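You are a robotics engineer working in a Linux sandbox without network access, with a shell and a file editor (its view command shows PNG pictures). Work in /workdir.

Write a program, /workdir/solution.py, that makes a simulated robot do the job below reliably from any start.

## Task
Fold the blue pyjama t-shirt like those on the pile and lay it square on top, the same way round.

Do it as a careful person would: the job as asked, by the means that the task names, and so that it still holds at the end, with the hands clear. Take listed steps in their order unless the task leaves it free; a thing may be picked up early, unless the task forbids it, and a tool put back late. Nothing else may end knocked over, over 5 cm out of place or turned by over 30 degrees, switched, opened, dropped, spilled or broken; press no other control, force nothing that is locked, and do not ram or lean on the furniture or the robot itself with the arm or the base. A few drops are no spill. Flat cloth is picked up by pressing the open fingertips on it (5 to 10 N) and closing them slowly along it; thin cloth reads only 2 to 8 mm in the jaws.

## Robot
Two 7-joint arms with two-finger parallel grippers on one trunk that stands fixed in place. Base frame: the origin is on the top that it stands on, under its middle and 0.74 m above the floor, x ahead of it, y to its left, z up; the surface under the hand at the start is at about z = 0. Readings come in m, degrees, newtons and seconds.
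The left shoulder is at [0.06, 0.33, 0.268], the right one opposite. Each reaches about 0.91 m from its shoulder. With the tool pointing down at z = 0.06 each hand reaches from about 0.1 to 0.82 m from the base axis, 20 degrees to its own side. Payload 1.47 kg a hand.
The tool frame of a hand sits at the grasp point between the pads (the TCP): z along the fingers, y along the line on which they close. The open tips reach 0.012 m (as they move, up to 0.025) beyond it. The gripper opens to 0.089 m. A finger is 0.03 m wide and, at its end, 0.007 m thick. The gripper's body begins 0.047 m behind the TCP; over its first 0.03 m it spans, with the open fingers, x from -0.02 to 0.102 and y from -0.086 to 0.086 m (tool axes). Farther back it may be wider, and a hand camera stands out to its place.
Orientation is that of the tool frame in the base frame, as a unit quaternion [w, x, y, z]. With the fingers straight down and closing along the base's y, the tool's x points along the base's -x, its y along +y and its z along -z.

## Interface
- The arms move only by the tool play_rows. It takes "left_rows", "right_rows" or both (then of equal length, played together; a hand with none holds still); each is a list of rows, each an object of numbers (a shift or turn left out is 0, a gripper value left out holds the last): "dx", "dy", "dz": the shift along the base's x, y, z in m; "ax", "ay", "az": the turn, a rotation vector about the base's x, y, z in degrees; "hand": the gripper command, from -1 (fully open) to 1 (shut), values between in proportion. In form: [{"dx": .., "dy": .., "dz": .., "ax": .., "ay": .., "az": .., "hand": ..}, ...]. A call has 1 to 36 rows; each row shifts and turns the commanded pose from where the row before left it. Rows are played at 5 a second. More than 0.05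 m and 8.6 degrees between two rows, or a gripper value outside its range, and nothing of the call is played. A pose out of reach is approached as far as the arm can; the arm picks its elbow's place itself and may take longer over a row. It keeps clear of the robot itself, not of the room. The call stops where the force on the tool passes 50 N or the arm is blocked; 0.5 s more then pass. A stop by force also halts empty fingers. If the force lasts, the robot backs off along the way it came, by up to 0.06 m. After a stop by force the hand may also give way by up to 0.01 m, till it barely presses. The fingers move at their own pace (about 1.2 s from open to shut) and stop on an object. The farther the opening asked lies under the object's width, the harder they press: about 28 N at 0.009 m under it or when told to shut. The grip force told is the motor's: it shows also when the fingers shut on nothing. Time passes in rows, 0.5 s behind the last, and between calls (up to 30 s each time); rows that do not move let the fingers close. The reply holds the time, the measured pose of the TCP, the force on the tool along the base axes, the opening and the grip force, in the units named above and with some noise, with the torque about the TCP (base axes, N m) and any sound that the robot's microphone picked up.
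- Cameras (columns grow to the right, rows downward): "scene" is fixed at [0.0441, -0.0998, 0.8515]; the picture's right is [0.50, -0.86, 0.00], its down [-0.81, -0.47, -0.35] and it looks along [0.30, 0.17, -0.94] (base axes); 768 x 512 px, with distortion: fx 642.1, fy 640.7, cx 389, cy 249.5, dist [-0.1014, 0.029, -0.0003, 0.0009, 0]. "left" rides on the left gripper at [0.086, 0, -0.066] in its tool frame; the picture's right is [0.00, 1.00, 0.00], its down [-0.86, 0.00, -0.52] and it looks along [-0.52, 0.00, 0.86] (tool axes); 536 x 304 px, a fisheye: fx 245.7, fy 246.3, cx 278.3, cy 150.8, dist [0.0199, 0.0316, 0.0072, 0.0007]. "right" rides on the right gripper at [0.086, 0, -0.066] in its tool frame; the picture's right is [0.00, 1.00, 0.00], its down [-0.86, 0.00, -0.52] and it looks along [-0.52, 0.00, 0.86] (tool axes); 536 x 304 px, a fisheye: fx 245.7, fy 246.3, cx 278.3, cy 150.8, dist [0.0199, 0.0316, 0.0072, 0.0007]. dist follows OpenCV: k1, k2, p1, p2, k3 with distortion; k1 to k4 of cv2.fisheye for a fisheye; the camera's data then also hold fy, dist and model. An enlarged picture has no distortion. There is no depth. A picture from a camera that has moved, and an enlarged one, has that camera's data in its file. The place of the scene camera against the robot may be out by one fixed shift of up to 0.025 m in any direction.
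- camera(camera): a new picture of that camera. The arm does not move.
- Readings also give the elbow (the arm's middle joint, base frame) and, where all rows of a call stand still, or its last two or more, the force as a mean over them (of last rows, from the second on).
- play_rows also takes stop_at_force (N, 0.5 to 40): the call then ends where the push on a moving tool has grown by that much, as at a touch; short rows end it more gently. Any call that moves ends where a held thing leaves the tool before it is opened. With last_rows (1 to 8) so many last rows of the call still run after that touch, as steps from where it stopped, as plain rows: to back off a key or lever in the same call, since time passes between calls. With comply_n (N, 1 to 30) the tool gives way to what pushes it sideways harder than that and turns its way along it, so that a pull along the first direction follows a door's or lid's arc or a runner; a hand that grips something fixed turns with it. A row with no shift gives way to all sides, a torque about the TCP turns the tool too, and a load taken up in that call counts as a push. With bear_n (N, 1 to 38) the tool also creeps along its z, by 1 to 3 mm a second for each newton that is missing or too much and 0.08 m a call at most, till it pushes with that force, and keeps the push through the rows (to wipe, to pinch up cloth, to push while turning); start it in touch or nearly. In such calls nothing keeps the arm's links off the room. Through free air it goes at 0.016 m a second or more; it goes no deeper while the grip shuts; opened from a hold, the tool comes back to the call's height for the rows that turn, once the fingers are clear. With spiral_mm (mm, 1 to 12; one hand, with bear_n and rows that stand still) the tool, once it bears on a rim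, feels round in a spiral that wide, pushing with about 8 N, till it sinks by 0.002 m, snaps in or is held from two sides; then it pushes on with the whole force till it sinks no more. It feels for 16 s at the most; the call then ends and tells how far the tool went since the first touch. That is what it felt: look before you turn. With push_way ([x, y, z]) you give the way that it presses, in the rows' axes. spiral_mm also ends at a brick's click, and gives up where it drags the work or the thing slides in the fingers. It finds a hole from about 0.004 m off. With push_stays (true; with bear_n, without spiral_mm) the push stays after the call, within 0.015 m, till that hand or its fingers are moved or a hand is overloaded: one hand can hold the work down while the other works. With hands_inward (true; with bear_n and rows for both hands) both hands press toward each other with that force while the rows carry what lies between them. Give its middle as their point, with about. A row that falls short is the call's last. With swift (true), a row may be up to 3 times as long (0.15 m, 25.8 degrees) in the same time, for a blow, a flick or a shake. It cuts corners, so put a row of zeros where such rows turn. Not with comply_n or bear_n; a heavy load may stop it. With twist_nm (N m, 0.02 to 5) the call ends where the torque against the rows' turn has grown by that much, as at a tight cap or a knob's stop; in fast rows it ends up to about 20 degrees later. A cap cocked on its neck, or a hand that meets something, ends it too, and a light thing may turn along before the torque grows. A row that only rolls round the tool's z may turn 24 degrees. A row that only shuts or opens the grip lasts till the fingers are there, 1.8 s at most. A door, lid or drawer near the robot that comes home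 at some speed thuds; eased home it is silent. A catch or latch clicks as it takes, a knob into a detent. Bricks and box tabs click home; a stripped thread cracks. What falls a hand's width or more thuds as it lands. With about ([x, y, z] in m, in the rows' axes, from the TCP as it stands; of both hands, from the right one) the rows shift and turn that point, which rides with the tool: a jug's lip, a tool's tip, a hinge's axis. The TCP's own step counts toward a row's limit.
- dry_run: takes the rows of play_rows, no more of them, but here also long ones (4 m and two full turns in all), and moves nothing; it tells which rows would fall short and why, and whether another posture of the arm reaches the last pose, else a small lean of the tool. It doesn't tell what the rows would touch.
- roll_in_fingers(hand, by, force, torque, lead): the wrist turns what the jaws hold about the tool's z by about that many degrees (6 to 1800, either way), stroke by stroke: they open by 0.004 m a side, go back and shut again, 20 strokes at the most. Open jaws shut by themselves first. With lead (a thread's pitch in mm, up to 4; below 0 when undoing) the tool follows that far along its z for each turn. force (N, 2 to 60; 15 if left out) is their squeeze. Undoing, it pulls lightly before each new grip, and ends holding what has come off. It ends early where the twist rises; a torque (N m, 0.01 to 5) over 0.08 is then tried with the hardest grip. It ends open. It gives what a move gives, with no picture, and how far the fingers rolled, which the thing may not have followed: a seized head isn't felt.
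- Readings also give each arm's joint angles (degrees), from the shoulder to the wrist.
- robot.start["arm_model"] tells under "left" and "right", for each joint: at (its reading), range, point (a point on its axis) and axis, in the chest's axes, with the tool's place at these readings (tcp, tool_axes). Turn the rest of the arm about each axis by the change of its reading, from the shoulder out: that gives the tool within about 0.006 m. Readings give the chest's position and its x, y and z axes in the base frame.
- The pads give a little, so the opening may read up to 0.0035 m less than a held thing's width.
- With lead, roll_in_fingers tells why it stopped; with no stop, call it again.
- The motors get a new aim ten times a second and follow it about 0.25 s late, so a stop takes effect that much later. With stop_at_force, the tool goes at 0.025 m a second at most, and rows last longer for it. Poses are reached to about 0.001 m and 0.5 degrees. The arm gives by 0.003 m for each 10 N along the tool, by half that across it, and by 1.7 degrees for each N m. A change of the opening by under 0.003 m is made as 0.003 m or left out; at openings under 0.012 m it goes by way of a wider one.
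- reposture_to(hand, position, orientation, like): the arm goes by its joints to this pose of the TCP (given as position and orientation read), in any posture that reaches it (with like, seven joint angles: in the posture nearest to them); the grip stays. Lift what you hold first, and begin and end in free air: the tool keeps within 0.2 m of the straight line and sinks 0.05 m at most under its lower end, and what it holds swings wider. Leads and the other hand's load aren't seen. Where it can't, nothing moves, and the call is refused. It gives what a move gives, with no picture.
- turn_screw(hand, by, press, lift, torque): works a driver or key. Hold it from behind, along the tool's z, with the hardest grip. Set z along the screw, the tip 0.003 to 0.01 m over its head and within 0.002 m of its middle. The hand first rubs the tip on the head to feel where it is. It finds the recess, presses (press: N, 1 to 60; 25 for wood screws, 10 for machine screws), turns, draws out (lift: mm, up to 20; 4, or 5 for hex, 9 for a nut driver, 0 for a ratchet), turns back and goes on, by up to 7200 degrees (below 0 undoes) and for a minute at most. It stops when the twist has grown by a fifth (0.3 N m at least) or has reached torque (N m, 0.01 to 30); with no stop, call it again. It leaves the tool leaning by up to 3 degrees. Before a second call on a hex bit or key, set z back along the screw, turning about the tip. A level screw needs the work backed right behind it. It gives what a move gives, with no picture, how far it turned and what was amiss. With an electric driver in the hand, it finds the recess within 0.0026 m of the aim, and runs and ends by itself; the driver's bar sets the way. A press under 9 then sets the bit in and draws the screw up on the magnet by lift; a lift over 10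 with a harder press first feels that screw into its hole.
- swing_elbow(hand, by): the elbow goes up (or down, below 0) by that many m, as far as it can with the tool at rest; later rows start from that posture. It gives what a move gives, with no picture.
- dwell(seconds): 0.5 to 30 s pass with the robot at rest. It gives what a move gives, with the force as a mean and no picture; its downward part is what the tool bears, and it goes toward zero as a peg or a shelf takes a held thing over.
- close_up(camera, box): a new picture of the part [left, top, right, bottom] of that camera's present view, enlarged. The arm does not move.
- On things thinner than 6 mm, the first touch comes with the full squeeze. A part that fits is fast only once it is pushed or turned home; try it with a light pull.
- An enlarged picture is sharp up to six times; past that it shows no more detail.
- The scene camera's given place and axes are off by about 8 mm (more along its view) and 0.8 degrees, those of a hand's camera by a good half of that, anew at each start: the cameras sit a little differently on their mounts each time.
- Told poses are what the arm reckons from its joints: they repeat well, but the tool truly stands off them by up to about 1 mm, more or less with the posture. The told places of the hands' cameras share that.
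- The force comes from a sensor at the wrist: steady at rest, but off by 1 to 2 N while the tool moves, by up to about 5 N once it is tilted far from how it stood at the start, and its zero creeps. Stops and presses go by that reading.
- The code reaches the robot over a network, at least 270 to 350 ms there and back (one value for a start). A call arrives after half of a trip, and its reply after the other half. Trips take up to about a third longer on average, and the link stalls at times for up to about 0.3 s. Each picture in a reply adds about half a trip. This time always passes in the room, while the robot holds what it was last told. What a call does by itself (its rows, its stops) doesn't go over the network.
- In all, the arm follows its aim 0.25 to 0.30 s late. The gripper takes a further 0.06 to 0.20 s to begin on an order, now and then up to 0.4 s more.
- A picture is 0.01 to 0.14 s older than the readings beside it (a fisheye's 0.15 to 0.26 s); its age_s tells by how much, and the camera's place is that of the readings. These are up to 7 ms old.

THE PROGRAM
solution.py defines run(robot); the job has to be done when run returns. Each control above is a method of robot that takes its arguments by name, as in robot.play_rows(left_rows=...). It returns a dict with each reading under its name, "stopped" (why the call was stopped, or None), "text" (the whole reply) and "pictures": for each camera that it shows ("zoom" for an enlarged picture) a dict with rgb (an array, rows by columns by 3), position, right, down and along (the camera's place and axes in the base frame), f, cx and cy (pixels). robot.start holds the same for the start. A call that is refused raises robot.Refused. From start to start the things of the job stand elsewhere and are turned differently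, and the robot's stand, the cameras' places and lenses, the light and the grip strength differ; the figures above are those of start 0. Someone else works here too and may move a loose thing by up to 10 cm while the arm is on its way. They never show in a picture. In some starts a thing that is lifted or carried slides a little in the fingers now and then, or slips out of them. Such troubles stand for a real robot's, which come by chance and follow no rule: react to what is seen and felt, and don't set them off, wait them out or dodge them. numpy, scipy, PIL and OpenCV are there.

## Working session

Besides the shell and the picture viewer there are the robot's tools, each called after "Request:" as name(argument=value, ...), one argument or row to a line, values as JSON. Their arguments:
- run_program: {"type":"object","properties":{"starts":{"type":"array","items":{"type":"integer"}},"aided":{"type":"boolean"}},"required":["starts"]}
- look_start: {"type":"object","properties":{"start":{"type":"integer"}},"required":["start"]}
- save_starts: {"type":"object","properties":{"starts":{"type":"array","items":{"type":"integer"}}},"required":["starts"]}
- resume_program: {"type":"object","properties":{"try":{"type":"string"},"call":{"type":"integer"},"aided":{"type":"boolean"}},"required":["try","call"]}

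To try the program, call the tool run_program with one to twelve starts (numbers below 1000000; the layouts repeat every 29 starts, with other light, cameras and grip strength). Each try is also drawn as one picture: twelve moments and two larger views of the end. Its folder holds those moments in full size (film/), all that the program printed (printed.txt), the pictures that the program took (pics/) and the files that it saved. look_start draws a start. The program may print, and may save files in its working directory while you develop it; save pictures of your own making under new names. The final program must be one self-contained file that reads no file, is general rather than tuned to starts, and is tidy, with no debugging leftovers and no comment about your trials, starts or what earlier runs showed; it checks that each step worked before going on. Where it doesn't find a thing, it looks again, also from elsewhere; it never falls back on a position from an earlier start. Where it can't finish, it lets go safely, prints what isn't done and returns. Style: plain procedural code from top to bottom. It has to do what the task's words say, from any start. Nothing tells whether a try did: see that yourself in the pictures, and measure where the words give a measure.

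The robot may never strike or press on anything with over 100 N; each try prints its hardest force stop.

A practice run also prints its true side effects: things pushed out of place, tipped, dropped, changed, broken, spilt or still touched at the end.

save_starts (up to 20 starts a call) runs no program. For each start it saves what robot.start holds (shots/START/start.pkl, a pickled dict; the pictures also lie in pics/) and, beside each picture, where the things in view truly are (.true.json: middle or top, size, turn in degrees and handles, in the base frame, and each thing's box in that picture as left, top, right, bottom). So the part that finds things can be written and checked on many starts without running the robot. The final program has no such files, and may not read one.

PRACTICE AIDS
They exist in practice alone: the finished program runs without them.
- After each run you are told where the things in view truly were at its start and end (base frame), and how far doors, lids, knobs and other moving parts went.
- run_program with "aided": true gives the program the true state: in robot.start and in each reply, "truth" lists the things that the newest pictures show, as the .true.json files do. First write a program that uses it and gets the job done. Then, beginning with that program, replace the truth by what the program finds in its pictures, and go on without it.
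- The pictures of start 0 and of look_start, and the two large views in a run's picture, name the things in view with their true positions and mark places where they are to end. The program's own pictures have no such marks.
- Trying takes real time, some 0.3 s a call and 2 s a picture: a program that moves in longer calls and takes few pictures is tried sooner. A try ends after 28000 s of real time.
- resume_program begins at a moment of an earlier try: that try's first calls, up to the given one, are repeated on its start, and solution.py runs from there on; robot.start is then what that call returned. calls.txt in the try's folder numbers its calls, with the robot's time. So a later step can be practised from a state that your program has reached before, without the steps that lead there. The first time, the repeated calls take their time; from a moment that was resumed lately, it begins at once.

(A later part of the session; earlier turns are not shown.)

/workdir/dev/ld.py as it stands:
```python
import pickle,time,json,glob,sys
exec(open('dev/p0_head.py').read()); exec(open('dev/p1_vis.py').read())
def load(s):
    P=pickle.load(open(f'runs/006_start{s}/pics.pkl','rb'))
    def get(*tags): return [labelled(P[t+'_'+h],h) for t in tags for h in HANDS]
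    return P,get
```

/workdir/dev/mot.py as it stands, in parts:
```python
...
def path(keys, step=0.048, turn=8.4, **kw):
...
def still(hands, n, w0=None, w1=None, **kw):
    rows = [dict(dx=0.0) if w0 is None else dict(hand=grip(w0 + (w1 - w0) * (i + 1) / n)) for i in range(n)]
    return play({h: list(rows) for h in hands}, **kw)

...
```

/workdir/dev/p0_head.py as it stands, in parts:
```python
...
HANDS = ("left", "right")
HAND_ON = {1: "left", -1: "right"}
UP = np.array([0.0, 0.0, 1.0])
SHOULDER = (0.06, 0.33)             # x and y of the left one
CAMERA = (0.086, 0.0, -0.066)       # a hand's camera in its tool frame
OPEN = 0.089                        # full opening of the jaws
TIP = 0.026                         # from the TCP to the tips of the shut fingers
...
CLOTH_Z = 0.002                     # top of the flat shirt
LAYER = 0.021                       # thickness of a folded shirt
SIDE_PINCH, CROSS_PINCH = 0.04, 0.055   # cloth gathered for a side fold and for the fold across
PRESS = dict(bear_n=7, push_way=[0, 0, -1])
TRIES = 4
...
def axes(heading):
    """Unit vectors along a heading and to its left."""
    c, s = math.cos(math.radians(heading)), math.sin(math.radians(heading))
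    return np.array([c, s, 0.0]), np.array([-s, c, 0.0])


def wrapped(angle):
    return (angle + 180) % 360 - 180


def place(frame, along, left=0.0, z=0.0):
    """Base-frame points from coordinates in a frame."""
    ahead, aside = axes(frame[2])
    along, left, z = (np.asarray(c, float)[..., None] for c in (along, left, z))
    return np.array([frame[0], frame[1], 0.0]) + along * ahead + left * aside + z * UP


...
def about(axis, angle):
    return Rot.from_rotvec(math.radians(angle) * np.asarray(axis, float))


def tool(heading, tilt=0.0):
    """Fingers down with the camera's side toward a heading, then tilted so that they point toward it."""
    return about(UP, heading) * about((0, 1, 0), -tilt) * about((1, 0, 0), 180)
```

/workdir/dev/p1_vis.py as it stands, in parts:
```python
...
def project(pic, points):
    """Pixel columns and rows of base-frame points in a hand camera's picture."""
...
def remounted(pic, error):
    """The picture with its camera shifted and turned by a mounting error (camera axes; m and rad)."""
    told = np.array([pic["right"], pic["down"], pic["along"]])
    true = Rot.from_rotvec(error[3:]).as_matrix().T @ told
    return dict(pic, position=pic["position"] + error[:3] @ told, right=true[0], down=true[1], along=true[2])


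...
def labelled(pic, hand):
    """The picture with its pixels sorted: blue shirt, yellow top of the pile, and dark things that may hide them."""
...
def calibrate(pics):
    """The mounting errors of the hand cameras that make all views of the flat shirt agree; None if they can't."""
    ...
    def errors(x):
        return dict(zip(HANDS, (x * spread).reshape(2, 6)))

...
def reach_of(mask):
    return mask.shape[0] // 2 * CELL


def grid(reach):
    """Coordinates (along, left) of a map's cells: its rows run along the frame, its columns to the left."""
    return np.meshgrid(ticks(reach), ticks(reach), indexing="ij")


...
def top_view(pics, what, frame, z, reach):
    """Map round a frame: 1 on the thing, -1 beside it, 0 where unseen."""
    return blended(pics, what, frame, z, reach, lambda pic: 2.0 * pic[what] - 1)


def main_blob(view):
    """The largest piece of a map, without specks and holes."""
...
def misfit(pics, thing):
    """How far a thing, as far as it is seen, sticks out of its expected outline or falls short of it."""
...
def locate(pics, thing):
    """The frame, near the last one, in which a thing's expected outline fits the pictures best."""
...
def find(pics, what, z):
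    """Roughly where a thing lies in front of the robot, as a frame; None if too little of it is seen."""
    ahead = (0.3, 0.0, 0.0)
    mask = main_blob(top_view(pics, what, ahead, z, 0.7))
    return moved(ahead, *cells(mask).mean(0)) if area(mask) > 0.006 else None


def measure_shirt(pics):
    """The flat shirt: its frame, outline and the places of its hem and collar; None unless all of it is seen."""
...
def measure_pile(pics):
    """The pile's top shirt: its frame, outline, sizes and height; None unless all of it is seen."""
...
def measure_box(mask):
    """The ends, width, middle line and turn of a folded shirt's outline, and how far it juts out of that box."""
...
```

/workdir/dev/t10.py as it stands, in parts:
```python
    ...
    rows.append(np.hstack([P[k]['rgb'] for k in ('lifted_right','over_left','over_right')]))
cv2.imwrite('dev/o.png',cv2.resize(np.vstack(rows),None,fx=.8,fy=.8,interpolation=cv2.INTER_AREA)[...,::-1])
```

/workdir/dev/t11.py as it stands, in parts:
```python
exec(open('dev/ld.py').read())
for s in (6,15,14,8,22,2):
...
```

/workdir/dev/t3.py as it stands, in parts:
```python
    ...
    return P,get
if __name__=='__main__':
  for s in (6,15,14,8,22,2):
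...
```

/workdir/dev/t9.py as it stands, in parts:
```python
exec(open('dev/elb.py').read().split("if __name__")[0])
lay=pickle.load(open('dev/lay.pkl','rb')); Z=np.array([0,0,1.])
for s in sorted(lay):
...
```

```bash
cd /workdir; cat > dev/p2_mot.py <<'E'
# ---------------------------------------------------------------- moving
# rig holds the robot, its latest readings and the cameras' mounting errors.
# A key is a dict of hand: (position, orientation, opening); None keeps what was.

def position(rig, hand):
    return np.array(rig["now"][hand + "_position"], float)


def orientation(rig, hand):
    w, x, y, z = rig["now"][hand + "_orientation"]
    return Rot.from_quat([x, y, z, w])


def holds(rig, hand):
    return 0.002 < rig["now"][hand + "_gripper_width"] < 0.0135


def row(shift=(0, 0, 0), turn=(0, 0, 0), opening=None):
    values = dict(zip(("dx", "dy", "dz", "ax", "ay", "az"), map(float, (*shift, *turn))))
    return values if opening is None else dict(values, hand=float(np.clip(1 - 2 * opening / OPEN, -1, 1)))


def rows_through(rig, keys, step, turn_step):
    """Rows that take the hands through the keys together."""
    last = {hand: (position(rig, hand), orientation(rig, hand)) for hand in keys[0]}
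    rows = {hand: [] for hand in keys[0]}
    for key in keys:
        legs = {}
        for hand, (point, turn, opening) in key.items():
            point = last[hand][0] if point is None else np.asarray(point, float)
            turn = last[hand][1] if turn is None else turn
            legs[hand] = (point - last[hand][0], np.degrees((turn * last[hand][1].inv()).as_rotvec()), opening)
            last[hand] = (point, turn)
        count = 1 + int(max(max(np.linalg.norm(s) / step, np.linalg.norm(t) / turn_step) for s, t, _ in legs.values()))
        for hand, (shift, turn, opening) in legs.items():
            rows[hand] += [row(shift / count, turn / count, opening)] * count
    return rows


def play(rig, rows, **options):
    """Plays rows for one or both hands; gives what cut them short, or None."""
    for first in range(0, len(next(iter(rows.values()))), 36):
        reply = rig["robot"].play_rows(**{hand + "_rows": r[first:first + 36] for hand, r in rows.items()}, **options)
        rig["now"] = reply
        trouble = reply["stopped"] or next((f"{name}: {reply[name]}" for name in reply if "out of reach" in name), None)
        if trouble:
            return trouble
    return None


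def try_move(rig, keys, step=0.048):
    return play(rig, rows_through(rig, keys, step, 8.4))


def move(rig, keys, step=0.048):
    trouble = try_move(rig, keys, step)
    if trouble:
        raise RuntimeError(f"a move was cut short ({trouble})")


def in_reach(rig, keys):
    rows = rows_through(rig, keys, 1.0, 180.0)
    return "fall short" not in rig["robot"].dry_run(**{hand + "_rows": r for hand, r in rows.items()})["text"]


def straighten_up(rig, key):
    """Goes to a key by the joints, into the posture with the elbow on top."""
    for side in (1, -1):
        hand = HAND_ON[side]
        if hand not in key:
            continue
        point, turn, _ = key[hand]
        wrist, facing = point - 0.2 * turn.apply(UP), turn.apply([1, 0, 0])
        bearing = math.degrees(math.atan2(wrist[1] - side * SHOULDER[1], wrist[0] - SHOULDER[0]))
        roll = wrapped(math.degrees(math.atan2(facing[1], facing[0])) - bearing)
        x, y, z, w = map(float, turn.as_quat())
        try:
            rig["now"] = rig["robot"].reposture_to(hand=hand, position=list(map(float, point)), orientation=[w, x, y, z],
                                                   like=[-side * bearing, 0, 0, 115, 0, 65, side * roll])
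        except rig["robot"].Refused as refusal:
            print("DBG refused", refusal)
            move(rig, [{hand: (point, tool(-90 * side), None)}, {hand: key[hand]}])
    move(rig, [key])


def pinch(rig, hands, opening, way):
    """Presses the open fingertips on the cloth and gathers it along a way, while the leading finger stands still."""
    trouble = play(rig, {hand: [row()] * 5 for hand in hands}, **PRESS)
    widths = [*np.linspace(opening, 0.014, int(round((opening - 0.014) / 0.005)) + 1), 0.004, 0.004, 0.004]
    rows = [row(way * (before - width) / 2, opening=width if width > 0.01 else 0) for before, width in zip(widths, widths[1:])]
    trouble = trouble or play(rig, {hand: rows for hand in hands}, **PRESS)
    return not trouble and all(holds(rig, hand) for hand in hands)


def release(rig, hands, opening, way):
    """Opens slowly while moving along a way, so that the gathered cloth lies down, and lifts the hands off."""
    stages = ((0.004, 0.001, 0.38), (0.008, 0.002, 0.7), (0.012, 0.006, 1), (0.02, 0.025, 1), (0.02, 0.07, 1))
    move(rig, [{hand: (position(rig, hand) + ahead * way + rise * UP, None, share * opening) for hand in hands}
               for ahead, rise, share in stages])


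# ---------------------------------------------------------------- looking

def look(rig, hands=HANDS):
    pics = [labelled(rig["robot"].camera(camera=hand)["pictures"][hand], hand) for hand in hands]
    return [remounted(pic, rig["mounts"][pic["hand"]]) for pic in pics]


def over(frame, z, heading):
    """A hand's pose with its camera above a frame, the fingers out of the way and the elbow kept forward."""
    turn = about((0, 1, 0), 15) * tool(heading, 22)
    return np.array([max(frame[0], 0.33), frame[1], z + 0.35]) - turn.apply(CAMERA), turn, OPEN


def survey(rig):
    """Looks from several sides, finds how the cameras sit, and measures the shirt and the pile."""
    for extra in (0.0, 0.04, -0.04):
        rig["mounts"] = {hand: np.zeros(6) for hand in HANDS}
        pics = look(rig)
        straighten_up(rig, {HAND_ON[s]: (np.array([0.48, 0.17 * s, 0.28 + extra]), tool(0), OPEN) for s in (1, -1)})
        pics += look(rig)
        middle = (find(pics, "shirt", CLOTH_Z) or (0, 0))[1]
        move(rig, [{HAND_ON[s]: ((0.38, middle + s * (0.28 + extra), 0.32), tool(-90 * s, 36), OPEN) for s in (1, -1)}])
        pics += look(rig)
        near = find(pics, "pile", 0.05)
        for side in (1, -1):
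            if near is None:
                move(rig, [{HAND_ON[side]: over((0.35, 0.48 * side), 0.05, -90 * side)}])
                pics += look(rig, [HAND_ON[side]])
                near = find(pics, "pile", 0.05)
        if near is None:
            continue
        side = 1 if near[1] > 0 else -1
        move(rig, [{HAND_ON[side]: over(near, 0.05, -90 * side),
                    HAND_ON[-side]: ((0.45, -0.15 * side, 0.3), tool(30 * side, 15), OPEN)}])
        pics += look(rig)
        mounts = calibrate(pics)
        if mounts is None:
            continue
        pics = [remounted(pic, mounts[pic["hand"]]) for pic in pics]
        shirt, pile = measure_shirt(pics), measure_pile(pics)
        if shirt and pile:
            rig["mounts"] = mounts
            return shirt, pile
    raise RuntimeError("the flat shirt and the pile were not both found")


def overlook(rig, shirt):
    """Looks at the shirt from above its hem and follows it to where it now lies."""
    frame = shirt["frame"]
    move(rig, [{HAND_ON[s]: (place(frame, shirt["hem"] - 0.07, 0.15 * s, 0.26), tool(frame[2]), OPEN) for s in (1, -1)}])
    pics = look(rig)
    shirt["frame"] = locate(pics, shirt)
    return pics


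# ---------------------------------------------------------------- folding

def fold_line(shirt, pile, side):
    """The two points (along, left) of a side's fold line that are pinched: at the hem and at the shoulder.

    The line closes in toward the hem, because the folds open a little there while the shirt hangs.
    """
    at_hem, at_shoulder = side * (pile["width"] / 2 - 0.009), side * (pile["width"] / 2 + 0.003)
    return (shirt["hem"] - 0.02, at_hem), (np.interp(at_shoulder, *shirt["top_edge"]) + 0.025, at_shoulder)


def drape(rig, shirt, side):
    """Lifts the pinched fold line till the side hangs free, and sets it down outward so that the side lies under."""
    ahead, aside = axes(shirt["frame"][2])
    down = tool(shirt["frame"][2])
    held = {hand: position(rig, hand) * (1, 1, 0) for hand in HANDS}
    lift = 0.16

    def key(inward, z, tilt=0.0):
        turn = about(ahead, -side * tilt)
        return {hand: (held[hand] - side * inward * aside + (z - TIP) * UP + turn.apply(TIP * UP), turn * down, None)
                for hand in HANDS}

    trouble = try_move(rig, [key(0.95 * lift, lift + TIP, 25)], 0.02)
    trouble = try_move(rig, [key(0.004, 0.042), key(0, 0.036)], 0.015) or trouble
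    if trouble:
        print("DBG drape trouble", trouble)
        move(rig, [key(0, 0.036)], 0.015)
    release(rig, HANDS, SIDE_PINCH, side * aside)


def fold_side(rig, shirt, pile, side):
    """Folds one side of the shirt, with its sleeve, under."""
    hem, shoulder = fold_line(shirt, pile, side)
    along, left = grid(reach_of(shirt["mask"]))
    line = hem[1] + (shoulder[1] - hem[1]) * (along - hem[0]) / (shoulder[0] - hem[0])
    folded = shirt["mask"] & (side * (line - left) > 0.003)
    for _ in range(TRIES):
        spots = {HAND_ON[side]: place(shirt["frame"], *hem), HAND_ON[-side]: place(shirt["frame"], *shoulder)}
        down, inward = tool(shirt["frame"][2]), -side * axes(shirt["frame"][2])[1]
        move(rig, [{hand: (spot + z * UP, down, SIDE_PINCH) for hand, spot in spots.items()} for z in (0.13, 0.07)])
        off = misfit(look(rig), shirt)
        print("DBG hover misfit %.3f" % off)
        if off > 0.02:
            move(rig, [{hand: (spot + 0.13 * UP, None, None) for hand, spot in spots.items()}])
            overlook(rig, shirt)
            continue
        move(rig, [{hand: (spot + 0.033 * UP, None, None) for hand, spot in spots.items()}])
        if not pinch(rig, HANDS, SIDE_PINCH, inward):
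            print("DBG pinch failed", rig["now"]["text"])
            release(rig, HANDS, SIDE_PINCH, -inward)
            overlook(rig, shirt)
            continue
        drape(rig, shirt, side)
        result = dict(shirt, mask=folded)
        off = misfit(overlook(rig, result), result)
        print("DBG fold misfit %.3f" % off, np.round(result["frame"], 4))
        if off < 0.02:
            shirt.update(result, z=0.007)
            return
    raise RuntimeError(f"the shirt's {HAND_ON[side]} side is not folded under")


# ---------------------------------------------------------------- stacking

def carrying_key(hold, point, heading, leans, opening=None):
    """Both hands with the middle of the held fold at a point; they lean about the fold, fingers to the collar's end."""
    aside = axes(heading)[1]
    key = {}
    for side, lean in zip((hold["side"], -hold["side"]), leans):
        turn = about(aside, lean)
        tilt = 0 if side == hold["side"] else 45  # the far hand reaches across at a slant
        key[HAND_ON[side]] = (point + side * hold["apart"] * aside + turn.apply(TIP * UP),
                              turn * tool(heading + 90 * hold["side"], tilt), opening)
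    return key


def laying_keys(hold, pile, leans):
    """From hanging over the pile's collar end to lying on the pile."""
    frame, hang = pile["frame"], hold["length"] - CROSS_PINCH / 2
    first, last = (50, leans[0]), (min(20, leans[1] + 18), leans[1])
    between = tuple((2 * a + b) / 3 for a, b in zip(first, last))
    stages = ((0, hang + 0.03, first), (-0.012, hang + 0.005, first), (0.09, hang - 0.1, between),
              (hang - 0.012, 0.031, last), (hang, 0.023, last), (hang + 0.022, 0.045, last))
    return [carrying_key(hold, place(frame, along - hold["length"] / 2, 0, pile["top"] + rise), frame[2], lean)
            for along, rise, lean in stages]


def plan_laying(rig, hold, pile, lead_in):
    """The way onto the pile, with the first lean of the far hand that both arms can follow throughout."""
    for leans in ((35, 15), (35, 0), (25, -10), (15, -18), (0, -26), (0, -34)):
        keys = lead_in(leans) + laying_keys(hold, pile, leans)
        if in_reach(rig, keys):
            print("DBG leans", leans)
            return keys[:-1]
        print("DBG no", leans, rig["robot"].dry_run(**{h + "_rows": r for h, r in rows_through(rig, keys, 1.0, 180.0).items()})["text"][:300])
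    raise RuntimeError("the pile is out of reach")


def stack(rig, shirt, pile):
    """Picks the strip up across its middle and lays it, folded in half, on the pile."""
    side = 1 if pile["frame"][1] > 0 else -1
    shoulders = np.interp(pile["width"] / 2, *shirt["top_edge"])
    fold = np.clip((shirt["hem"] + shoulders) / 2, *(shirt["collar"] + pile["length"] + np.array([0.004, 0.02])))
    hold = dict(side=side, apart=pile["width"] / 2 - 0.024, length=fold - shirt["collar"] - 0.003)
    for _ in range(TRIES):
        frame = shirt["frame"]
        wide = dict(hold, apart=0.145)
        move(rig, [carrying_key(wide, place(frame, fold + 0.08, 0, 0.19), frame[2], (0, 0), CROSS_PINCH),
                   carrying_key(hold, place(frame, fold, 0, 0.08), frame[2], (0, 0), CROSS_PINCH)])
        off = misfit(look(rig), shirt)
        print("DBG hover misfit %.3f" % off)
        if off < 0.02:
            move(rig, [carrying_key(hold, place(frame, fold, 0, 0.012), frame[2], (0, 0))])
            if pinch(rig, HANDS, CROSS_PINCH, axes(frame[2])[0]):
                break
            print("DBG pinch failed", rig["now"]["text"])
            release(rig, HANDS, CROSS_PINCH, -axes(frame[2])[0])
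        move(rig, [carrying_key(wide, place(frame, fold + 0.08, 0, 0.19), frame[2], (0, 0))])
        overlook(rig, shirt)
    else:
        raise RuntimeError("the strip could not be picked up")
    high = pile["top"] + hold["length"] + 0.002

    def lead_in(leans):
        lifted = place(frame, fold + 0.105, 0.03 * side, high)
        goal = place(pile["frame"], -hold["length"] / 2, 0, high)
        via = np.array([max(0.34, goal[0]), (lifted[1] + goal[1]) / 2, high])
        return [carrying_key(hold, place(frame, fold + 0.085, 0, 0.12), frame[2], (10, 0)),
                carrying_key(hold, lifted, frame[2], (35, 0)),
                carrying_key(hold, via, frame[2] + wrapped(pile["frame"][2] - frame[2]) / 2, (50, leans[0] / 2))]

    keys = plan_laying(rig, hold, pile, lead_in)
    move(rig, keys[:4], 0.025)
    for _ in range(TRIES):
        seen = locate(look(rig), pile)
        print("DBG pile now", np.round(np.array(seen) - pile["frame"], 4))
        if math.dist(seen[:2], pile["frame"][:2]) < 0.01 and abs(wrapped(seen[2] - pile["frame"][2])) < 3:
            break
        pile["frame"] = seen
        keys = plan_laying(rig, hold, pile, lambda leans: [])
        move(rig, keys[:1], 0.025)
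    move(rig, keys[-4:], 0.015)
    release(rig, HANDS, CROSS_PINCH - 0.005, axes(pile["frame"][2])[0])
    far = HAND_ON[-side]
    move(rig, [{HAND_ON[side]: (position(rig, HAND_ON[side]) + 0.05 * UP, None, OPEN),
                far: (position(rig, far) + 0.03 * UP - 0.1 * side * axes(pile["frame"][2])[1], None, OPEN)},
               {HAND_ON[side]: over(pile["frame"], pile["top"], 90 * side),
                far: ((0.42, 0.0, 0.26), tool(90 * side, 45), OPEN)}])


def inspect(rig, pile):
    """Measures the folded shirt against the pile."""
    side = 1 if pile["frame"][1] > 0 else -1
    pics = look(rig)
    view = top_view([pic for pic in pics if pic["hand"] == HAND_ON[side]], "shirt", pile["frame"], pile["top"] + LAYER / 2, 0.22)
    box = measure_box(main_blob(view))
    print("DBG box", {k: round(float(v), 3) for k, v in box.items()}, "pile %.3f %.3f top %.3f" % (pile["length"], pile["width"], pile["top"]))


def run(robot):
    rig = dict(robot=robot, now=robot.start)
    try:
        shirt, pile = survey(rig)
        print("DBG", np.round(shirt["frame"], 4), np.round(pile["frame"], 4))
        for side in (1, -1):
            fold_side(rig, shirt, pile, side)
        stack(rig, shirt, pile)
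        inspect(rig, pile)
    except (RuntimeError, robot.Refused) as trouble:
        print("Not done:", trouble)
E
cat > dev/dbg.py <<'E'


_play = play
def play(rig, rows, **options):
    t = _play(rig, rows, **options)
    r = rig["now"]
    with open("log.txt", "a") as f:
        f.write("%.1f %s " % (r["clock"], t) + " | ".join("%s p%s w%.4f F%s q%s e%s" % (h[0], np.round(r[h + "_position"], 3), r[h + "_gripper_width"], r[h + "_force"], np.round(r[h + "_joint angles"]).astype(int), np.round(r[h + "_elbow"], 2)) for h in HANDS) + "\n")
    return t
E
cat > dev/b.sh <<'E'
#!/bin/bash
cd /workdir; cat dev/p0_head.py dev/p1_vis.py dev/p2_mot.py "$@" > solution.py; python3 -m py_compile solution.py
E
chmod +x dev/b.sh; dev/b.sh dev/dbg.py; python3 -m pyflakes solution.py 2>/dev/null
python3 - <<'E'
exec(open('/workdir/dev/lib.py').read()); exec(open('/workdir/dev/mot.py').read()); old=tool
exec(open('/workdir/dev/p0_head.py').read())
print((old(94,45,94)*tool(94,45).inv()).magnitude(), (old(-90,36,-90)*tool(-90,36).inv()).magnitude())
print((about((1,0,0),-25)*tool(0)).apply(UP))
E
```

```text
2.789400827296864e-16 1.4752290795525882e-16
[ 0.         -0.42261826 -0.90630779]
```

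Request:
run_program(
  starts=[24,25,39,6,14,15],
)

```text
start 24: the program ran to its end; ended at 117 s after 59 calls; force stops 0; side effects: none; picture: runs/008_start24/film.png
truly, at the start (base frame, m): blue pyjama t-shirt middle [0.284, -0.05, 0.002], its own corners (two of the hem, then the upper outer ends) [[0.526, -0.2, 0.002], [0.503, 0.132, 0.002], [0.152, 0.193, 0.003], [0.187, -0.31, 0.003]], the middle of its top edge [0.081, -0.065, 0.002], 100% lying open; folded yellow t-shirt middle [0.322, 0.43, 0.052], turned 70.0 degrees; folded green t-shirt middle [0.323, 0.439, 0.031], turned 71.0 degrees; folded grey t-shirt middle [0.316, 0.433, 0.01], turned 68.0 degrees
truly, at the end (base frame, m): blue pyjama t-shirt middle [0.331, 0.428, 0.074], its own corners (two of the hem, then the upper outer ends) [[0.228, 0.427, 0.071], [0.259, 0.486, 0.073], [0.262, 0.423, 0.07], [0.274, 0.481, 0.079]], the middle of its top edge [0.221, 0.466, 0.064], 29% lying open; folded yellow t-shirt middle [0.322, 0.43, 0.052], turned 70.0 degrees; folded green t-shirt middle [0.323, 0.439, 0.031], turned 71.0 degrees; folded grey t-shirt middle [0.316, 0.433, 0.01], turned 68.0 degrees
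DBG [ 0.2901 -0.05    3.8   ] [  0.3229   0.4301 -18.8307]
DBG hover misfit 0.005
DBG fold misfit 0.003 [ 0.2933 -0.0463  3.3   ]
DBG hover misfit 0.023
DBG hover misfit 0.019
DBG fold misfit 0.009 [ 0.2949 -0.0467  3.8   ]
DBG hover misfit 0.011
DBG leans (35, 15)
DBG pile now [-0.0006 -0.0019  0.    ]
DBG box {'near': -0.119, 'far': 0.119, 'width': 0.188, 'middle': 0.002, 'turn': 0.911, 'juts': 0.012} pile 0.220 0.180 top 0.061

start 25: the program ran to its end; ended at 134 s after 75 calls; force stops 0; side effects: none; picture: runs/008_start25/film.png
truly, at the start (base frame, m): blue pyjama t-shirt middle [0.284, -0.05, 0.002], its own corners (two of the hem, then the upper outer ends) [[0.527, -0.2, 0.002], [0.503, 0.132, 0.002], [0.152, 0.193, 0.003], [0.187, -0.31, 0.003]], the middle of its top edge [0.081, -0.065, 0.002], 100% lying open; folded yellow t-shirt middle [0.354, 0.322, 0.052], turned 119.0 degrees; folded green t-shirt middle [0.348, 0.331, 0.031], turned 120.0 degrees; folded grey t-shirt middle [0.346, 0.323, 0.01], turned 117.0 degrees
truly, at the end (base frame, m): blue pyjama t-shirt middle [0.364, 0.327, 0.076], its own corners (two of the hem, then the upper outer ends) [[0.314, 0.249, 0.07], [0.269, 0.322, 0.083], [0.316, 0.274, 0.076], [0.293, 0.325, 0.09]], the middle of its top edge [0.268, 0.268, 0.064], 29% lying open; folded yellow t-shirt middle [0.354, 0.322, 0.052], turned 119.0 degrees; folded green t-shirt middle [0.348, 0.331, 0.031], turned 120.0 degrees; folded grey t-shirt middle [0.346, 0.323, 0.01], turned 117.0 degrees
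DBG [ 0.2901 -0.0497  3.8   ] [ 0.3553  0.3243 29.6467]
DBG hover misfit 0.021
DBG hover misfit 0.024
DBG hover misfit 0.024
DBG hover misfit 0.009
DBG fold misfit 0.007 [ 0.2938 -0.0455  3.8   ]
DBG hover misfit 0.017
DBG fold misfit 0.008 [ 0.2976 -0.0427  4.05  ]
DBG hover misfit 0.011
DBG no (35, 15) right hand would fall short: row 7, 8, 9 (row 7: the arm is stretched; short by 0.014 m and 2.0 degrees; no clear posture reaches the last pose from here; it does with the tool turned by [22.0, -5.0, -20.0] degrees about the base axes)
DBG leans (35, 0)
DBG pile now [-0.0035 -0.002   0.    ]
DBG box {'near': -0.113, 'far': 0.117, 'width': 0.19, 'middle': -0.001, 'turn': 0.623, 'juts': 0.012} pile 0.218 0.178 top 0.065

start 39: the program ran to its end; ended at 106 s after 52 calls; force stops 0; side effects: none; picture: runs/008_start39/film.png
truly, at the start (base frame, m): blue pyjama t-shirt middle [0.284, -0.05, 0.002], its own corners (two of the hem, then the upper outer ends) [[0.527, -0.2, 0.002], [0.503, 0.132, 0.002], [0.152, 0.193, 0.003], [0.187, -0.31, 0.003]], the middle of its top edge [0.081, -0.065, 0.002], 100% lying open; folded yellow t-shirt middle [0.342, 0.418, 0.052], turned 66.0 degrees; folded green t-shirt middle [0.343, 0.424, 0.031], turned 67.0 degrees; folded grey t-shirt middle [0.336, 0.419, 0.01], turned 65.0 degrees
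truly, at the end (base frame, m): blue pyjama t-shirt middle [0.348, 0.418, 0.075], its own corners (two of the hem, then the upper outer ends) [[0.25, 0.404, 0.066], [0.287, 0.478, 0.073], [0.28, 0.442, 0.069], [0.292, 0.458, 0.081]], the middle of its top edge [0.241, 0.461, 0.064], 31% lying open; folded yellow t-shirt middle [0.342, 0.418, 0.052], turned 66.0 degrees; folded green t-shirt middle [0.343, 0.424, 0.031], turned 67.0 degrees; folded grey t-shirt middle [0.336, 0.419, 0.01], turned 65.0 degrees
DBG [ 0.2907 -0.0511  4.2   ] [  0.3437   0.4176 -22.4075]
DBG hover misfit 0.006
DBG fold misfit 0.007 [ 0.2944 -0.0469  4.2   ]
DBG hover misfit 0.019
DBG fold misfit 0.009 [ 0.3024 -0.0463  4.2   ]
DBG hover misfit 0.013
DBG leans (35, 15)
DBG pile now [ 8.e-04  7.e-04 -1.e+00]
DBG box {'near': -0.123, 'far': 0.115, 'width': 0.2, 'middle': 0.001, 'turn': 1.698, 'juts': 0.012} pile 0.220 0.180 top 0.061

start 6: the program ran to its end; ended at 105 s after 58 calls; force stops 0; side effects: none; picture: runs/008_start6/film.png
truly, at the start (base frame, m): blue pyjama t-shirt middle [0.284, -0.05, 0.002], its own corners (two of the hem, then the upper outer ends) [[0.526, -0.2, 0.002], [0.503, 0.132, 0.002], [0.152, 0.193, 0.003], [0.187, -0.31, 0.003]], the middle of its top edge [0.081, -0.065, 0.002], 100% lying open
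truly, at the end (base frame, m): blue pyjama t-shirt middle [0.406, 0.431, 0.075], its own corners (two of the hem, then the upper outer ends) [[0.335, 0.36, 0.067], [0.316, 0.446, 0.07], [0.371, 0.409, 0.069], [0.332, 0.434, 0.076]], the middle of its top edge [0.295, 0.392, 0.064], 29% lying open; folded yellow t-shirt middle [0.394, 0.432, 0.052], turned 106.0 degrees; folded green t-shirt middle [0.388, 0.436, 0.031], turned 107.0 degrees; folded grey t-shirt middle [0.384, 0.427, 0.01], turned 105.0 degrees
DBG [ 0.2907 -0.0492  4.    ] [ 0.3944  0.4316 16.9893]
DBG hover misfit 0.003
DBG fold misfit 0.007 [ 0.2921 -0.0411  4.    ]
DBG hover misfit 0.011
DBG fold misfit 0.009 [ 0.2979 -0.0387  4.75  ]
DBG hover misfit 0.011
DBG no (35, 15) right hand would fall short: row 6, 7, 8, 9 (row 6: the arm is stretched; short by 0.011 m and 0.0 degrees; no clear posture reaches the last pose from here)
DBG no (35, 0) right hand would fall short: row 7, 8, 9 (row 7: the arm is stretched; short by 0.058 m and 12.0 degrees; no clear posture reaches the last pose from here)
DBG no (25, -10) right hand would fall short: row 9 (row 9: the arm is stretched; short by 0.027 m and 0.0 degrees; no clear posture reaches the last pose from here)
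DBG leans (15, -18)
DBG pile now [-0.0009  0.0029  0.75  ]
DBG box {'near': -0.119, 'far': 0.117, 'width': 0.19, 'middle': -0.004, 'turn': 2.404, 'juts': 0.011} pile 0.220 0.178 top 0.062

start 14: the program ran to its end; ended at 106 s after 52 calls; force stops 0; side effects: none; picture: runs/008_start14/film.png
truly, at the start (base frame, m): blue pyjama t-shirt middle [0.284, -0.05, 0.002], its own corners (two of the hem, then the upper outer ends) [[0.526, -0.2, 0.002], [0.503, 0.132, 0.002], [0.152, 0.193, 0.003], [0.187, -0.31, 0.003]], the middle of its top edge [0.081, -0.065, 0.002], 100% lying open; folded yellow t-shirt middle [0.286, 0.419, 0.052], turned 61.0 degrees
truly, at the end (base frame, m): blue pyjama t-shirt middle [0.288, 0.417, 0.074], its own corners (two of the hem, then the upper outer ends) [[0.185, 0.409, 0.067], [0.234, 0.474, 0.08], [0.228, 0.441, 0.067], [0.235, 0.463, 0.08]], the middle of its top edge [0.184, 0.465, 0.064], 31% lying open; folded yellow t-shirt middle [0.286, 0.419, 0.052], turned 61.0 degrees; folded green t-shirt middle [0.289, 0.423, 0.031], turned 62.0 degrees; folded grey t-shirt middle [0.281, 0.421, 0.01], turned 59.0 degrees
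DBG [ 0.292  -0.0501  3.8   ] [  0.2869   0.4185 -27.3725]
DBG hover misfit 0.005
DBG fold misfit 0.005 [ 0.2937 -0.0459  3.8   ]
DBG hover misfit 0.017
DBG fold misfit 0.007 [ 0.2999 -0.0475  3.8   ]
DBG hover misfit 0.009
DBG leans (35, 15)
DBG pile now [0.0009 0.0018 0.    ]
DBG box {'near': -0.123, 'far': 0.111, 'width': 0.204, 'middle': -0.002, 'turn': 2.254, 'juts': 0.011} pile 0.222 0.182 top 0.055

start 15: the program ran to its end; ended at 105 s after 52 calls; force stops 0; side effects: none; picture: runs/008_start15/film.png
truly, at the start (base frame, m): blue pyjama t-shirt middle [0.284, -0.05, 0.002], its own corners (two of the hem, then the upper outer ends) [[0.526, -0.2, 0.002], [0.503, 0.132, 0.002], [0.152, 0.193, 0.003], [0.187, -0.31, 0.003]], the middle of its top edge [0.081, -0.065, 0.002], 100% lying open; folded yellow t-shirt middle [0.275, 0.375, 0.052], turned 107.0 degrees; folded green t-shirt middle [0.269, 0.38, 0.031], turned 108.0 degrees; folded grey t-shirt middle [0.265, 0.37, 0.01], turned 105.0 degrees
truly, at the end (base frame, m): blue pyjama t-shirt middle [0.281, 0.378, 0.075], its own corners (two of the hem, then the upper outer ends) [[0.207, 0.307, 0.066], [0.187, 0.384, 0.076], [0.226, 0.346, 0.068], [0.204, 0.384, 0.08]], the middle of its top edge [0.174, 0.35, 0.064], 29% lying open; folded yellow t-shirt middle [0.275, 0.375, 0.052], turned 107.0 degrees; folded green t-shirt middle [0.269, 0.38, 0.031], turned 108.0 degrees; folded grey t-shirt middle [0.265, 0.37, 0.01], turned 105.0 degrees
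DBG [ 0.2911 -0.0494  3.8   ] [ 0.275   0.3755 17.4933]
DBG hover misfit 0.005
DBG fold misfit 0.005 [ 0.2927 -0.0433  3.8   ]
DBG hover misfit 0.013
DBG fold misfit 0.007 [ 0.2981 -0.0419  4.3   ]
DBG hover misfit 0.011
DBG leans (35, 15)
DBG pile now [0. 0. 0.]
DBG box {'near': -0.115, 'far': 0.115, 'width': 0.192, 'middle': 0.002, 'turn': 1.317, 'juts': 0.011} pile 0.222 0.178 top 0.061
```

```bash
cd /workdir; ls runs/008_start24 runs/008_start24/pics; cat runs/008_start24/pics/$(ls runs/008_start24/pics | grep json | tail -1); echo; cat runs/008_start39/log.txt | cut -c1-260; head -12 runs/008_start39/calls.txt
```

```text
runs/008_start24:
calls.txt
film
film.png
log.txt
pics
printed.txt
solution.py

runs/008_start24/pics:
000_left.json
000_left.png
000_right.json
000_right.png
000_scene.json
000_scene.png
001_left.json
001_left.png
002_right.json
002_right.png
008_left.json
008_left.png
009_right.json
009_right.png
011_left.json
011_left.png
012_right.json
012_right.png
015_left.json
015_left.png
016_right.json
016_right.png
019_left.json
019_left.png
020_right.json
020_right.png
031_left.json
031_left.png
032_right.json
032_right.png
035_left.json
035_left.png
036_right.json
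036_right.png
039_left.json
039_left.png
041_right.json
041_right.png
043_left.json
043_left.png
044_right.json
044_right.png
055_left.json
055_left.png
056_right.json
056_right.png
059_left.json
059_left.png
060_right.json
060_right.png
068_left.json
068_left.png
069_right.json
069_right.png
075_left.json
075_left.png
076_right.json
076_right.png
{"position": [0.4206, 0.0152, 0.3694], "right": [1.0, -0.0004, 0.0006], "down": [-0.0003, -0.9721, -0.2347], "along": [0.0006, 0.2347, -0.9721], "f": 245.7, "cx": 278.3, "cy": 150.8, "fy": 246.3, "dist": [0.0199, 0.0316, 0.0072, 0.0007], "model": "fisheye", "age_s": 0.211}
9.9 None l p[0.479 0.169 0.28 ] w0.0888 F[0.0, -0.2, 0.2] q[ 29  -6  -7 114  -1  71  22] e[0.08 0.32 0.57] | r p[ 0.48 -0.17  0.28] w0.0888 F[-0.1, -0.1, 0.1] q[ 18  -6   3 114   0  71  20] e[ 0.08 -0.32  0.57]
14.8 None l p[0.38  0.229 0.319] w0.0888 F[0.0, 0.0, -0.1] q[ 45 -42 -39 138  11  69 -80] e[-0.04  0.47  0.51] | r p[ 0.38  -0.333  0.32 ] w0.0888 F[-0.1, 0.1, -0.3] q[ 32 -38 -44 132  11  80 -96] e[-0.05 -0.44  0.52]
18.6 None l p[0.318 0.479 0.31 ] w0.0888 F[-0.4, 0.1, 0.0] q[ 39 -36 -58 117 -11 102 -97] e[-0.03  0.46  0.52] | r p[ 0.45  -0.149  0.3  ] w0.0888 F[0.0, -0.3, -0.1] q[ 18 -21   5 130   4  56  -8] e[ 0.01 -0.34  0.56]
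25.5 None l p[0.49  0.043 0.069] w0.0392 F[0.4, 0.3, 0.0] q[ 44  22 -11 117   7  42  33] e[0.18 0.23 0.52] | r p[0.105 0.028 0.069] w0.0400 F[0.0, 0.0, 0.0] q[ 23  -6  61 150  10  33  71] e[ 0.04 -0.29  0.56]
27.9 None l p[0.49  0.046 0.034] w0.0392 F[0.0, 0.2, 0.0] q[ 43  26 -10 118   8  37  32] e[0.19 0.22 0.51] | r p[0.107 0.029 0.033] w0.0400 F[-0.1, -0.4, -0.4] q[ 21   8  60 151 -15  26  89] e[ 0.1  -0.27  0.56]
29.8 None l p[0.49  0.045 0.027] w0.0396 F[-2.1, 1.2, 7.4] q[ 43  27 -10 118   8  36  32] e[0.2  0.21 0.51] | r p[0.108 0.03  0.026] w0.0408 F[-0.7, -2.5, 9.8] q[ 23  10  56 150 -20  25  92] e[ 0.12 -0.26  0.55]
32.3 None l p[0.493 0.027 0.028] w0.0040 F[-0.6, 2.0, 6.9] q[ 44  28 -10 115   8  37  33] e[0.2  0.21 0.5 ] | r p[0.109 0.014 0.027] w0.0032 F[0.4, -0.4, 9.0] q[ 19   5  61 154 -12  23  86] e[ 0.1  -0.27  0.56]
35.3 None l p[ 0.501 -0.114  0.18 ] w0.0040 F[-0.7, 0.0, -0.1] q[ 39  21   2 104  26  40  27] e[0.18 0.23 0.52] | r p[ 0.118 -0.13   0.18 ] w0.0032 F[0.6, -0.3, -0.2] q[ 32 -39  43 150  13  84  55] e[-0.09 -0.38  0.52]
39.3 None l p[0.492 0.028 0.035] w0.0036 F[-0.1, -0.2, 0.7] q[ 43  27  -8 115   6  38  35] e[0.2  0.21 0.5 ] | r p[0.11  0.014 0.036] w0.0032 F[0.4, -0.4, 0.4] q[ 13   2  68 154  -6  25  82] e[ 0.08 -0.28  0.56]
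41.3 None l p[0.491 0.048 0.106] w0.0404 F[-0.2, 0.2, 0.1] q[ 42  17  -9 116   4  47  35] e[0.17 0.24 0.53] | r p[0.108 0.035 0.106] w0.0396 F[0.3, -0.3, -0.2] q[ 21 -17  62 147  22  42  62] e[-0.01 -0.31  0.56]
44.1 None l p[0.434 0.11  0.26 ] w0.0884 F[0.1, 0.1, 0.3] q[ 41  -8 -10 120  -2  67  36] e[0.07 0.33 0.56] | r p[ 0.456 -0.191  0.26 ] w0.0888 F[-0.1, -0.5, 0.0] q[  2 -11  16 123   3  68  12] e[ 0.05 -0.32  0.56]
49.5 None l p[ 0.126 -0.153  0.07 ] w0.0396 F[0.2, -0.4, -0.1] q[ 68  17  14 124  -6  39  91] e[0.1  0.2  0.53] | r p[ 0.505 -0.112  0.07 ] w0.0404 F[0.1, -0.3, -0.2] q[  8  19  19 122  -9  40  29] e[ 0.2  -0.29  0.53]
52.5 None l p[ 0.123 -0.153  0.034] w0.0396 F[0.1, 0.1, -0.1] q[ 69  22  13 125  -8  34  93] e[0.1  0.18 0.52] | r p[ 0.504 -0.113  0.033] w0.0404 F[-0.1, 0.0, -0.2] q[  9  24  17 123 -12  35  30] e[ 0.22 -0.29  0.52]
55.0 None l p[ 0.124 -0.154  0.027] w0.0400 F[-0.3, 1.5, 9.2] q[ 70  23  13 124  -9  33  93] e[0.1  0.17 0.52] | r p[ 0.506 -0.112  0.026] w0.0400 F[-0.9, -0.3, 7.0] q[ 10  25  16 122 -12  34  31] e[ 0.22 -0.29  0.51]
57.5 None l p[ 0.123 -0.138  0.028] w0.0044 F[0.5, -1.5, 5.8] q[ 69  20  13 128  -8  31  92] e[0.1  0.18 0.52] | r p[ 0.505 -0.095  0.027] w0.0036 F[-0.3, -2.3, 7.1] q[ 12  26  16 121 -13  34  33] e[ 0.22 -0.28  0.51]
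60.6 None l p[0.112 0.006 0.179] w0.0044 F[0.2, 0.3, -0.3] q[ 66  -3  16 127  -1  81  86] e[0.06 0.29 0.56] | r p[0.494 0.046 0.179] w0.0032 F[-0.1, -0.5, -0.5] q[  3  17  35 112  18  41  18] e[ 0.19 -0.29  0.54]
64.5 None l p[ 0.124 -0.138  0.036] w0.0044 F[0.4, 0.4, 0.2] q[ 67  20  15 128  -9  34  93] e[0.1  0.19 0.53] | r p[ 0.505 -0.095  0.036] w0.0032 F[-0.2, 0.0, 0.8] q[ 11  24  17 121 -12  36  32] e[ 0.22 -0.28  0.51]
67.2 None l p[ 0.125 -0.158  0.106] w0.0404 F[0.2, -0.3, -0.2] q[ 66  14  17 121  -6  45  91] e[0.09 0.21 0.54] | r p[ 0.506 -0.115  0.106] w0.0400 F[0.2, -0.1, 0.2] q[  7  15  19 121  -6  46  26] e[ 0.18 -0.3   0.54]
70.2 None l p[0.438 0.115 0.259] w0.0888 F[0.0, 0.3, 0.1] q[ 38  -8  -8 120  -1  67  35] e[0.07 0.33 0.56] | r p[ 0.46  -0.186  0.261] w0.0884 F[0.3, -0.8, -0.3] q[  3 -10  16 122   3  68  13] e[ 0.06 -0.32  0.56]
76.5 None l p[0.31  0.02  0.107] w0.0548 F[0.2, 0.3, -0.2] q[ 41  -3  10 142   1  41 145] e[0.08 0.3  0.56] | r p[ 0.318 -0.112  0.106] w0.0545 F[-0.2, -0.4, -0.4] q[  36  -15  -15  162   70   42 -132] e[ 0.04 -0.36  0.56]
79.7 None l p[0.308 0.02  0.038] w0.0548 F[-0.3, 0.2, 0.0] q[ 41   8  10 144  -3  28 148] e[0.12 0.26 0.55] | r p[ 0.318 -0.11   0.038] w0.0545 F[-0.6, -0.4, -0.1] q[  37    2  -16  159   87   43 -152] e[ 0.12 -0.3   0.56]
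81.6 None l p[0.308 0.019 0.027] w0.0552 F[-0.2, 1.5, 6.6] q[ 41  10  10 144  -4  26 148] e[0.13 0.26 0.55] | r p[ 0.319 -0.11   0.029] w0.0552 F[-2.2, -1.4, 9.2] q[  37    5  -16  158   89   44 -155] e[ 0.13 -0.3   0.56]
84.7 None l p[0.334 0.02  0.03 ] w0.0068 F[-2.1, -0.7, 6.5] q[ 39  12   9 141  -4  27 145] e[0.14 0.25 0.55] | r p[ 0.343 -0.108  0.032] w0.0076 F[-2.1, -0.4, 6.3] q[  36    8  -16  154   86   46 -152] e[ 0.14 -0.29  0.55]
93.1 None l p[0.28  0.518 0.306] w0.0064 F[-0.2, -0.8, -0.7] q[ -1  -9 -12 121 -30 110  55] e[0.06 0.34 0.56] | r p[0.226 0.393 0.313] w0.0072 F[0.0, 1.1, -0.6] q[ 66  25  13  92  48  18 -19] e[ 0.12 -0.17  0.51]
99.8 None l p[0.459 0.441 0.107] w0.0060 F[-0.3, -0.1, 0.1] q[ -1  12 -10 122 -10  63  62] e[0.17 0.34 0.54] | r p[0.407 0.32  0.109] w0.0072 F[-0.8, 0.2, -0.1] q[ 45  44  24  93  54   3 -58] e[ 0.21 -0.15  0.44]
101.9 None l p[0.478 0.434 0.178] w0.0496 F[0.3, 0.0, 0.1] q[  0   9  -9 113  -9  75  62] e[0.16 0.34 0.55] | r p[0.425 0.312 0.179] w0.0496 F[-0.3, 0.1, 0.0] q[ 50  36  14  93  50  12 -49] e[ 0.19 -0.16  0.48]
104.5 None l p[0.319 0.362 0.32 ] w0.0888 F[0.1, 0.0, 0.0] q[  5 -30   5 130 -18  97  97] e[-0.04  0.34  0.55] | r p[ 0.42 -0.    0.26] w0.0884 F[-0.5, 0.3, -0.5] q[ 18 -10  12 134  59  49 -99] e[ 0.05 -0.32  0.57]
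1 0.2 s camera
2 0.8 s camera
3 5.5 s reposture_to
4 8.8 s reposture_to
5 9.9 s play_rows
6 10.3 s camera
7 10.8 s camera
8 14.8 s play_rows
9 15.1 s camera
10 15.6 s camera
11 18.6 s play_rows
12 18.9 s camera
```

```bash
cd /workdir; cat > dev/rv.py <<'E'
# rv.py <run number> [strip]: final packets of a batch, rectified, with the pile's true outline
import os,re
exec(open('dev/ld.py').read())
lay=pickle.load(open('dev/lay.pkl','rb'))
def pics_of(d):
    out=[]
    for f in sorted(glob.glob(d+'/pics/*.png')):
        n,h=os.path.basename(f)[:-4].split('_')
        if h in HANDS and int(n)>0:
            p=json.load(open(f[:-4]+'.json')); p['rgb']=cv2.imread(f)[...,::-1].copy(); p['n']=int(n); out.append((p,h))
    return out
def calibrated(d):
    ps=[labelled(p,h) for p,h in pics_of(d)]; E=calibrate(ps[:8])
    return [remounted(p,E[p['hand']]) for p in ps]
def rect(p,fr,z,a0,a1,l,res):
    al,le=np.meshgrid(np.arange(a0,a1,-res),np.arange(l,-l,-res),indexing='ij')
    u,v=(c.astype(np.float32) for c in project(p,place(fr,al,le,z))); return cv2.remap(p['rgb'],u,v,1)
if __name__=='__main__':
    ims=[]; res=0.001
    dirs=sorted(glob.glob('runs/%03d_start*'%int(sys.argv[1])),key=lambda d:int(d.split('start')[1]))
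    for d in dirs:
        s=int(d.split('start')[1]); ps=calibrated(d); fr=lay[s%29]; row_=[]
        for h in HANDS:
            p=[p for p in ps if p['hand']==h][-1]
            im=rect(p,fr,0.072,.145,-.145,.125,res)
            if h=='left': cv2.rectangle(im,(int((.125-.0945)/res),int((.145-.1145)/res)),(int((.125+.0945)/res),int((.145+.1145)/res)),(255,0,0),1); cv2.putText(im,str(s),(4,16),0,0.6,(255,0,0),2)
            row_.append(im[:290,:250])
        ims.append(np.hstack(row_))
    while len(ims)%3: ims.append(np.zeros_like(ims[0]))
    cv2.imwrite('dev/o.png',np.vstack([np.hstack(ims[i:i+3]) for i in range(0,len(ims),3)])[...,::-1])
E
python3 dev/rv.py 8
```

```text
(no output)
```

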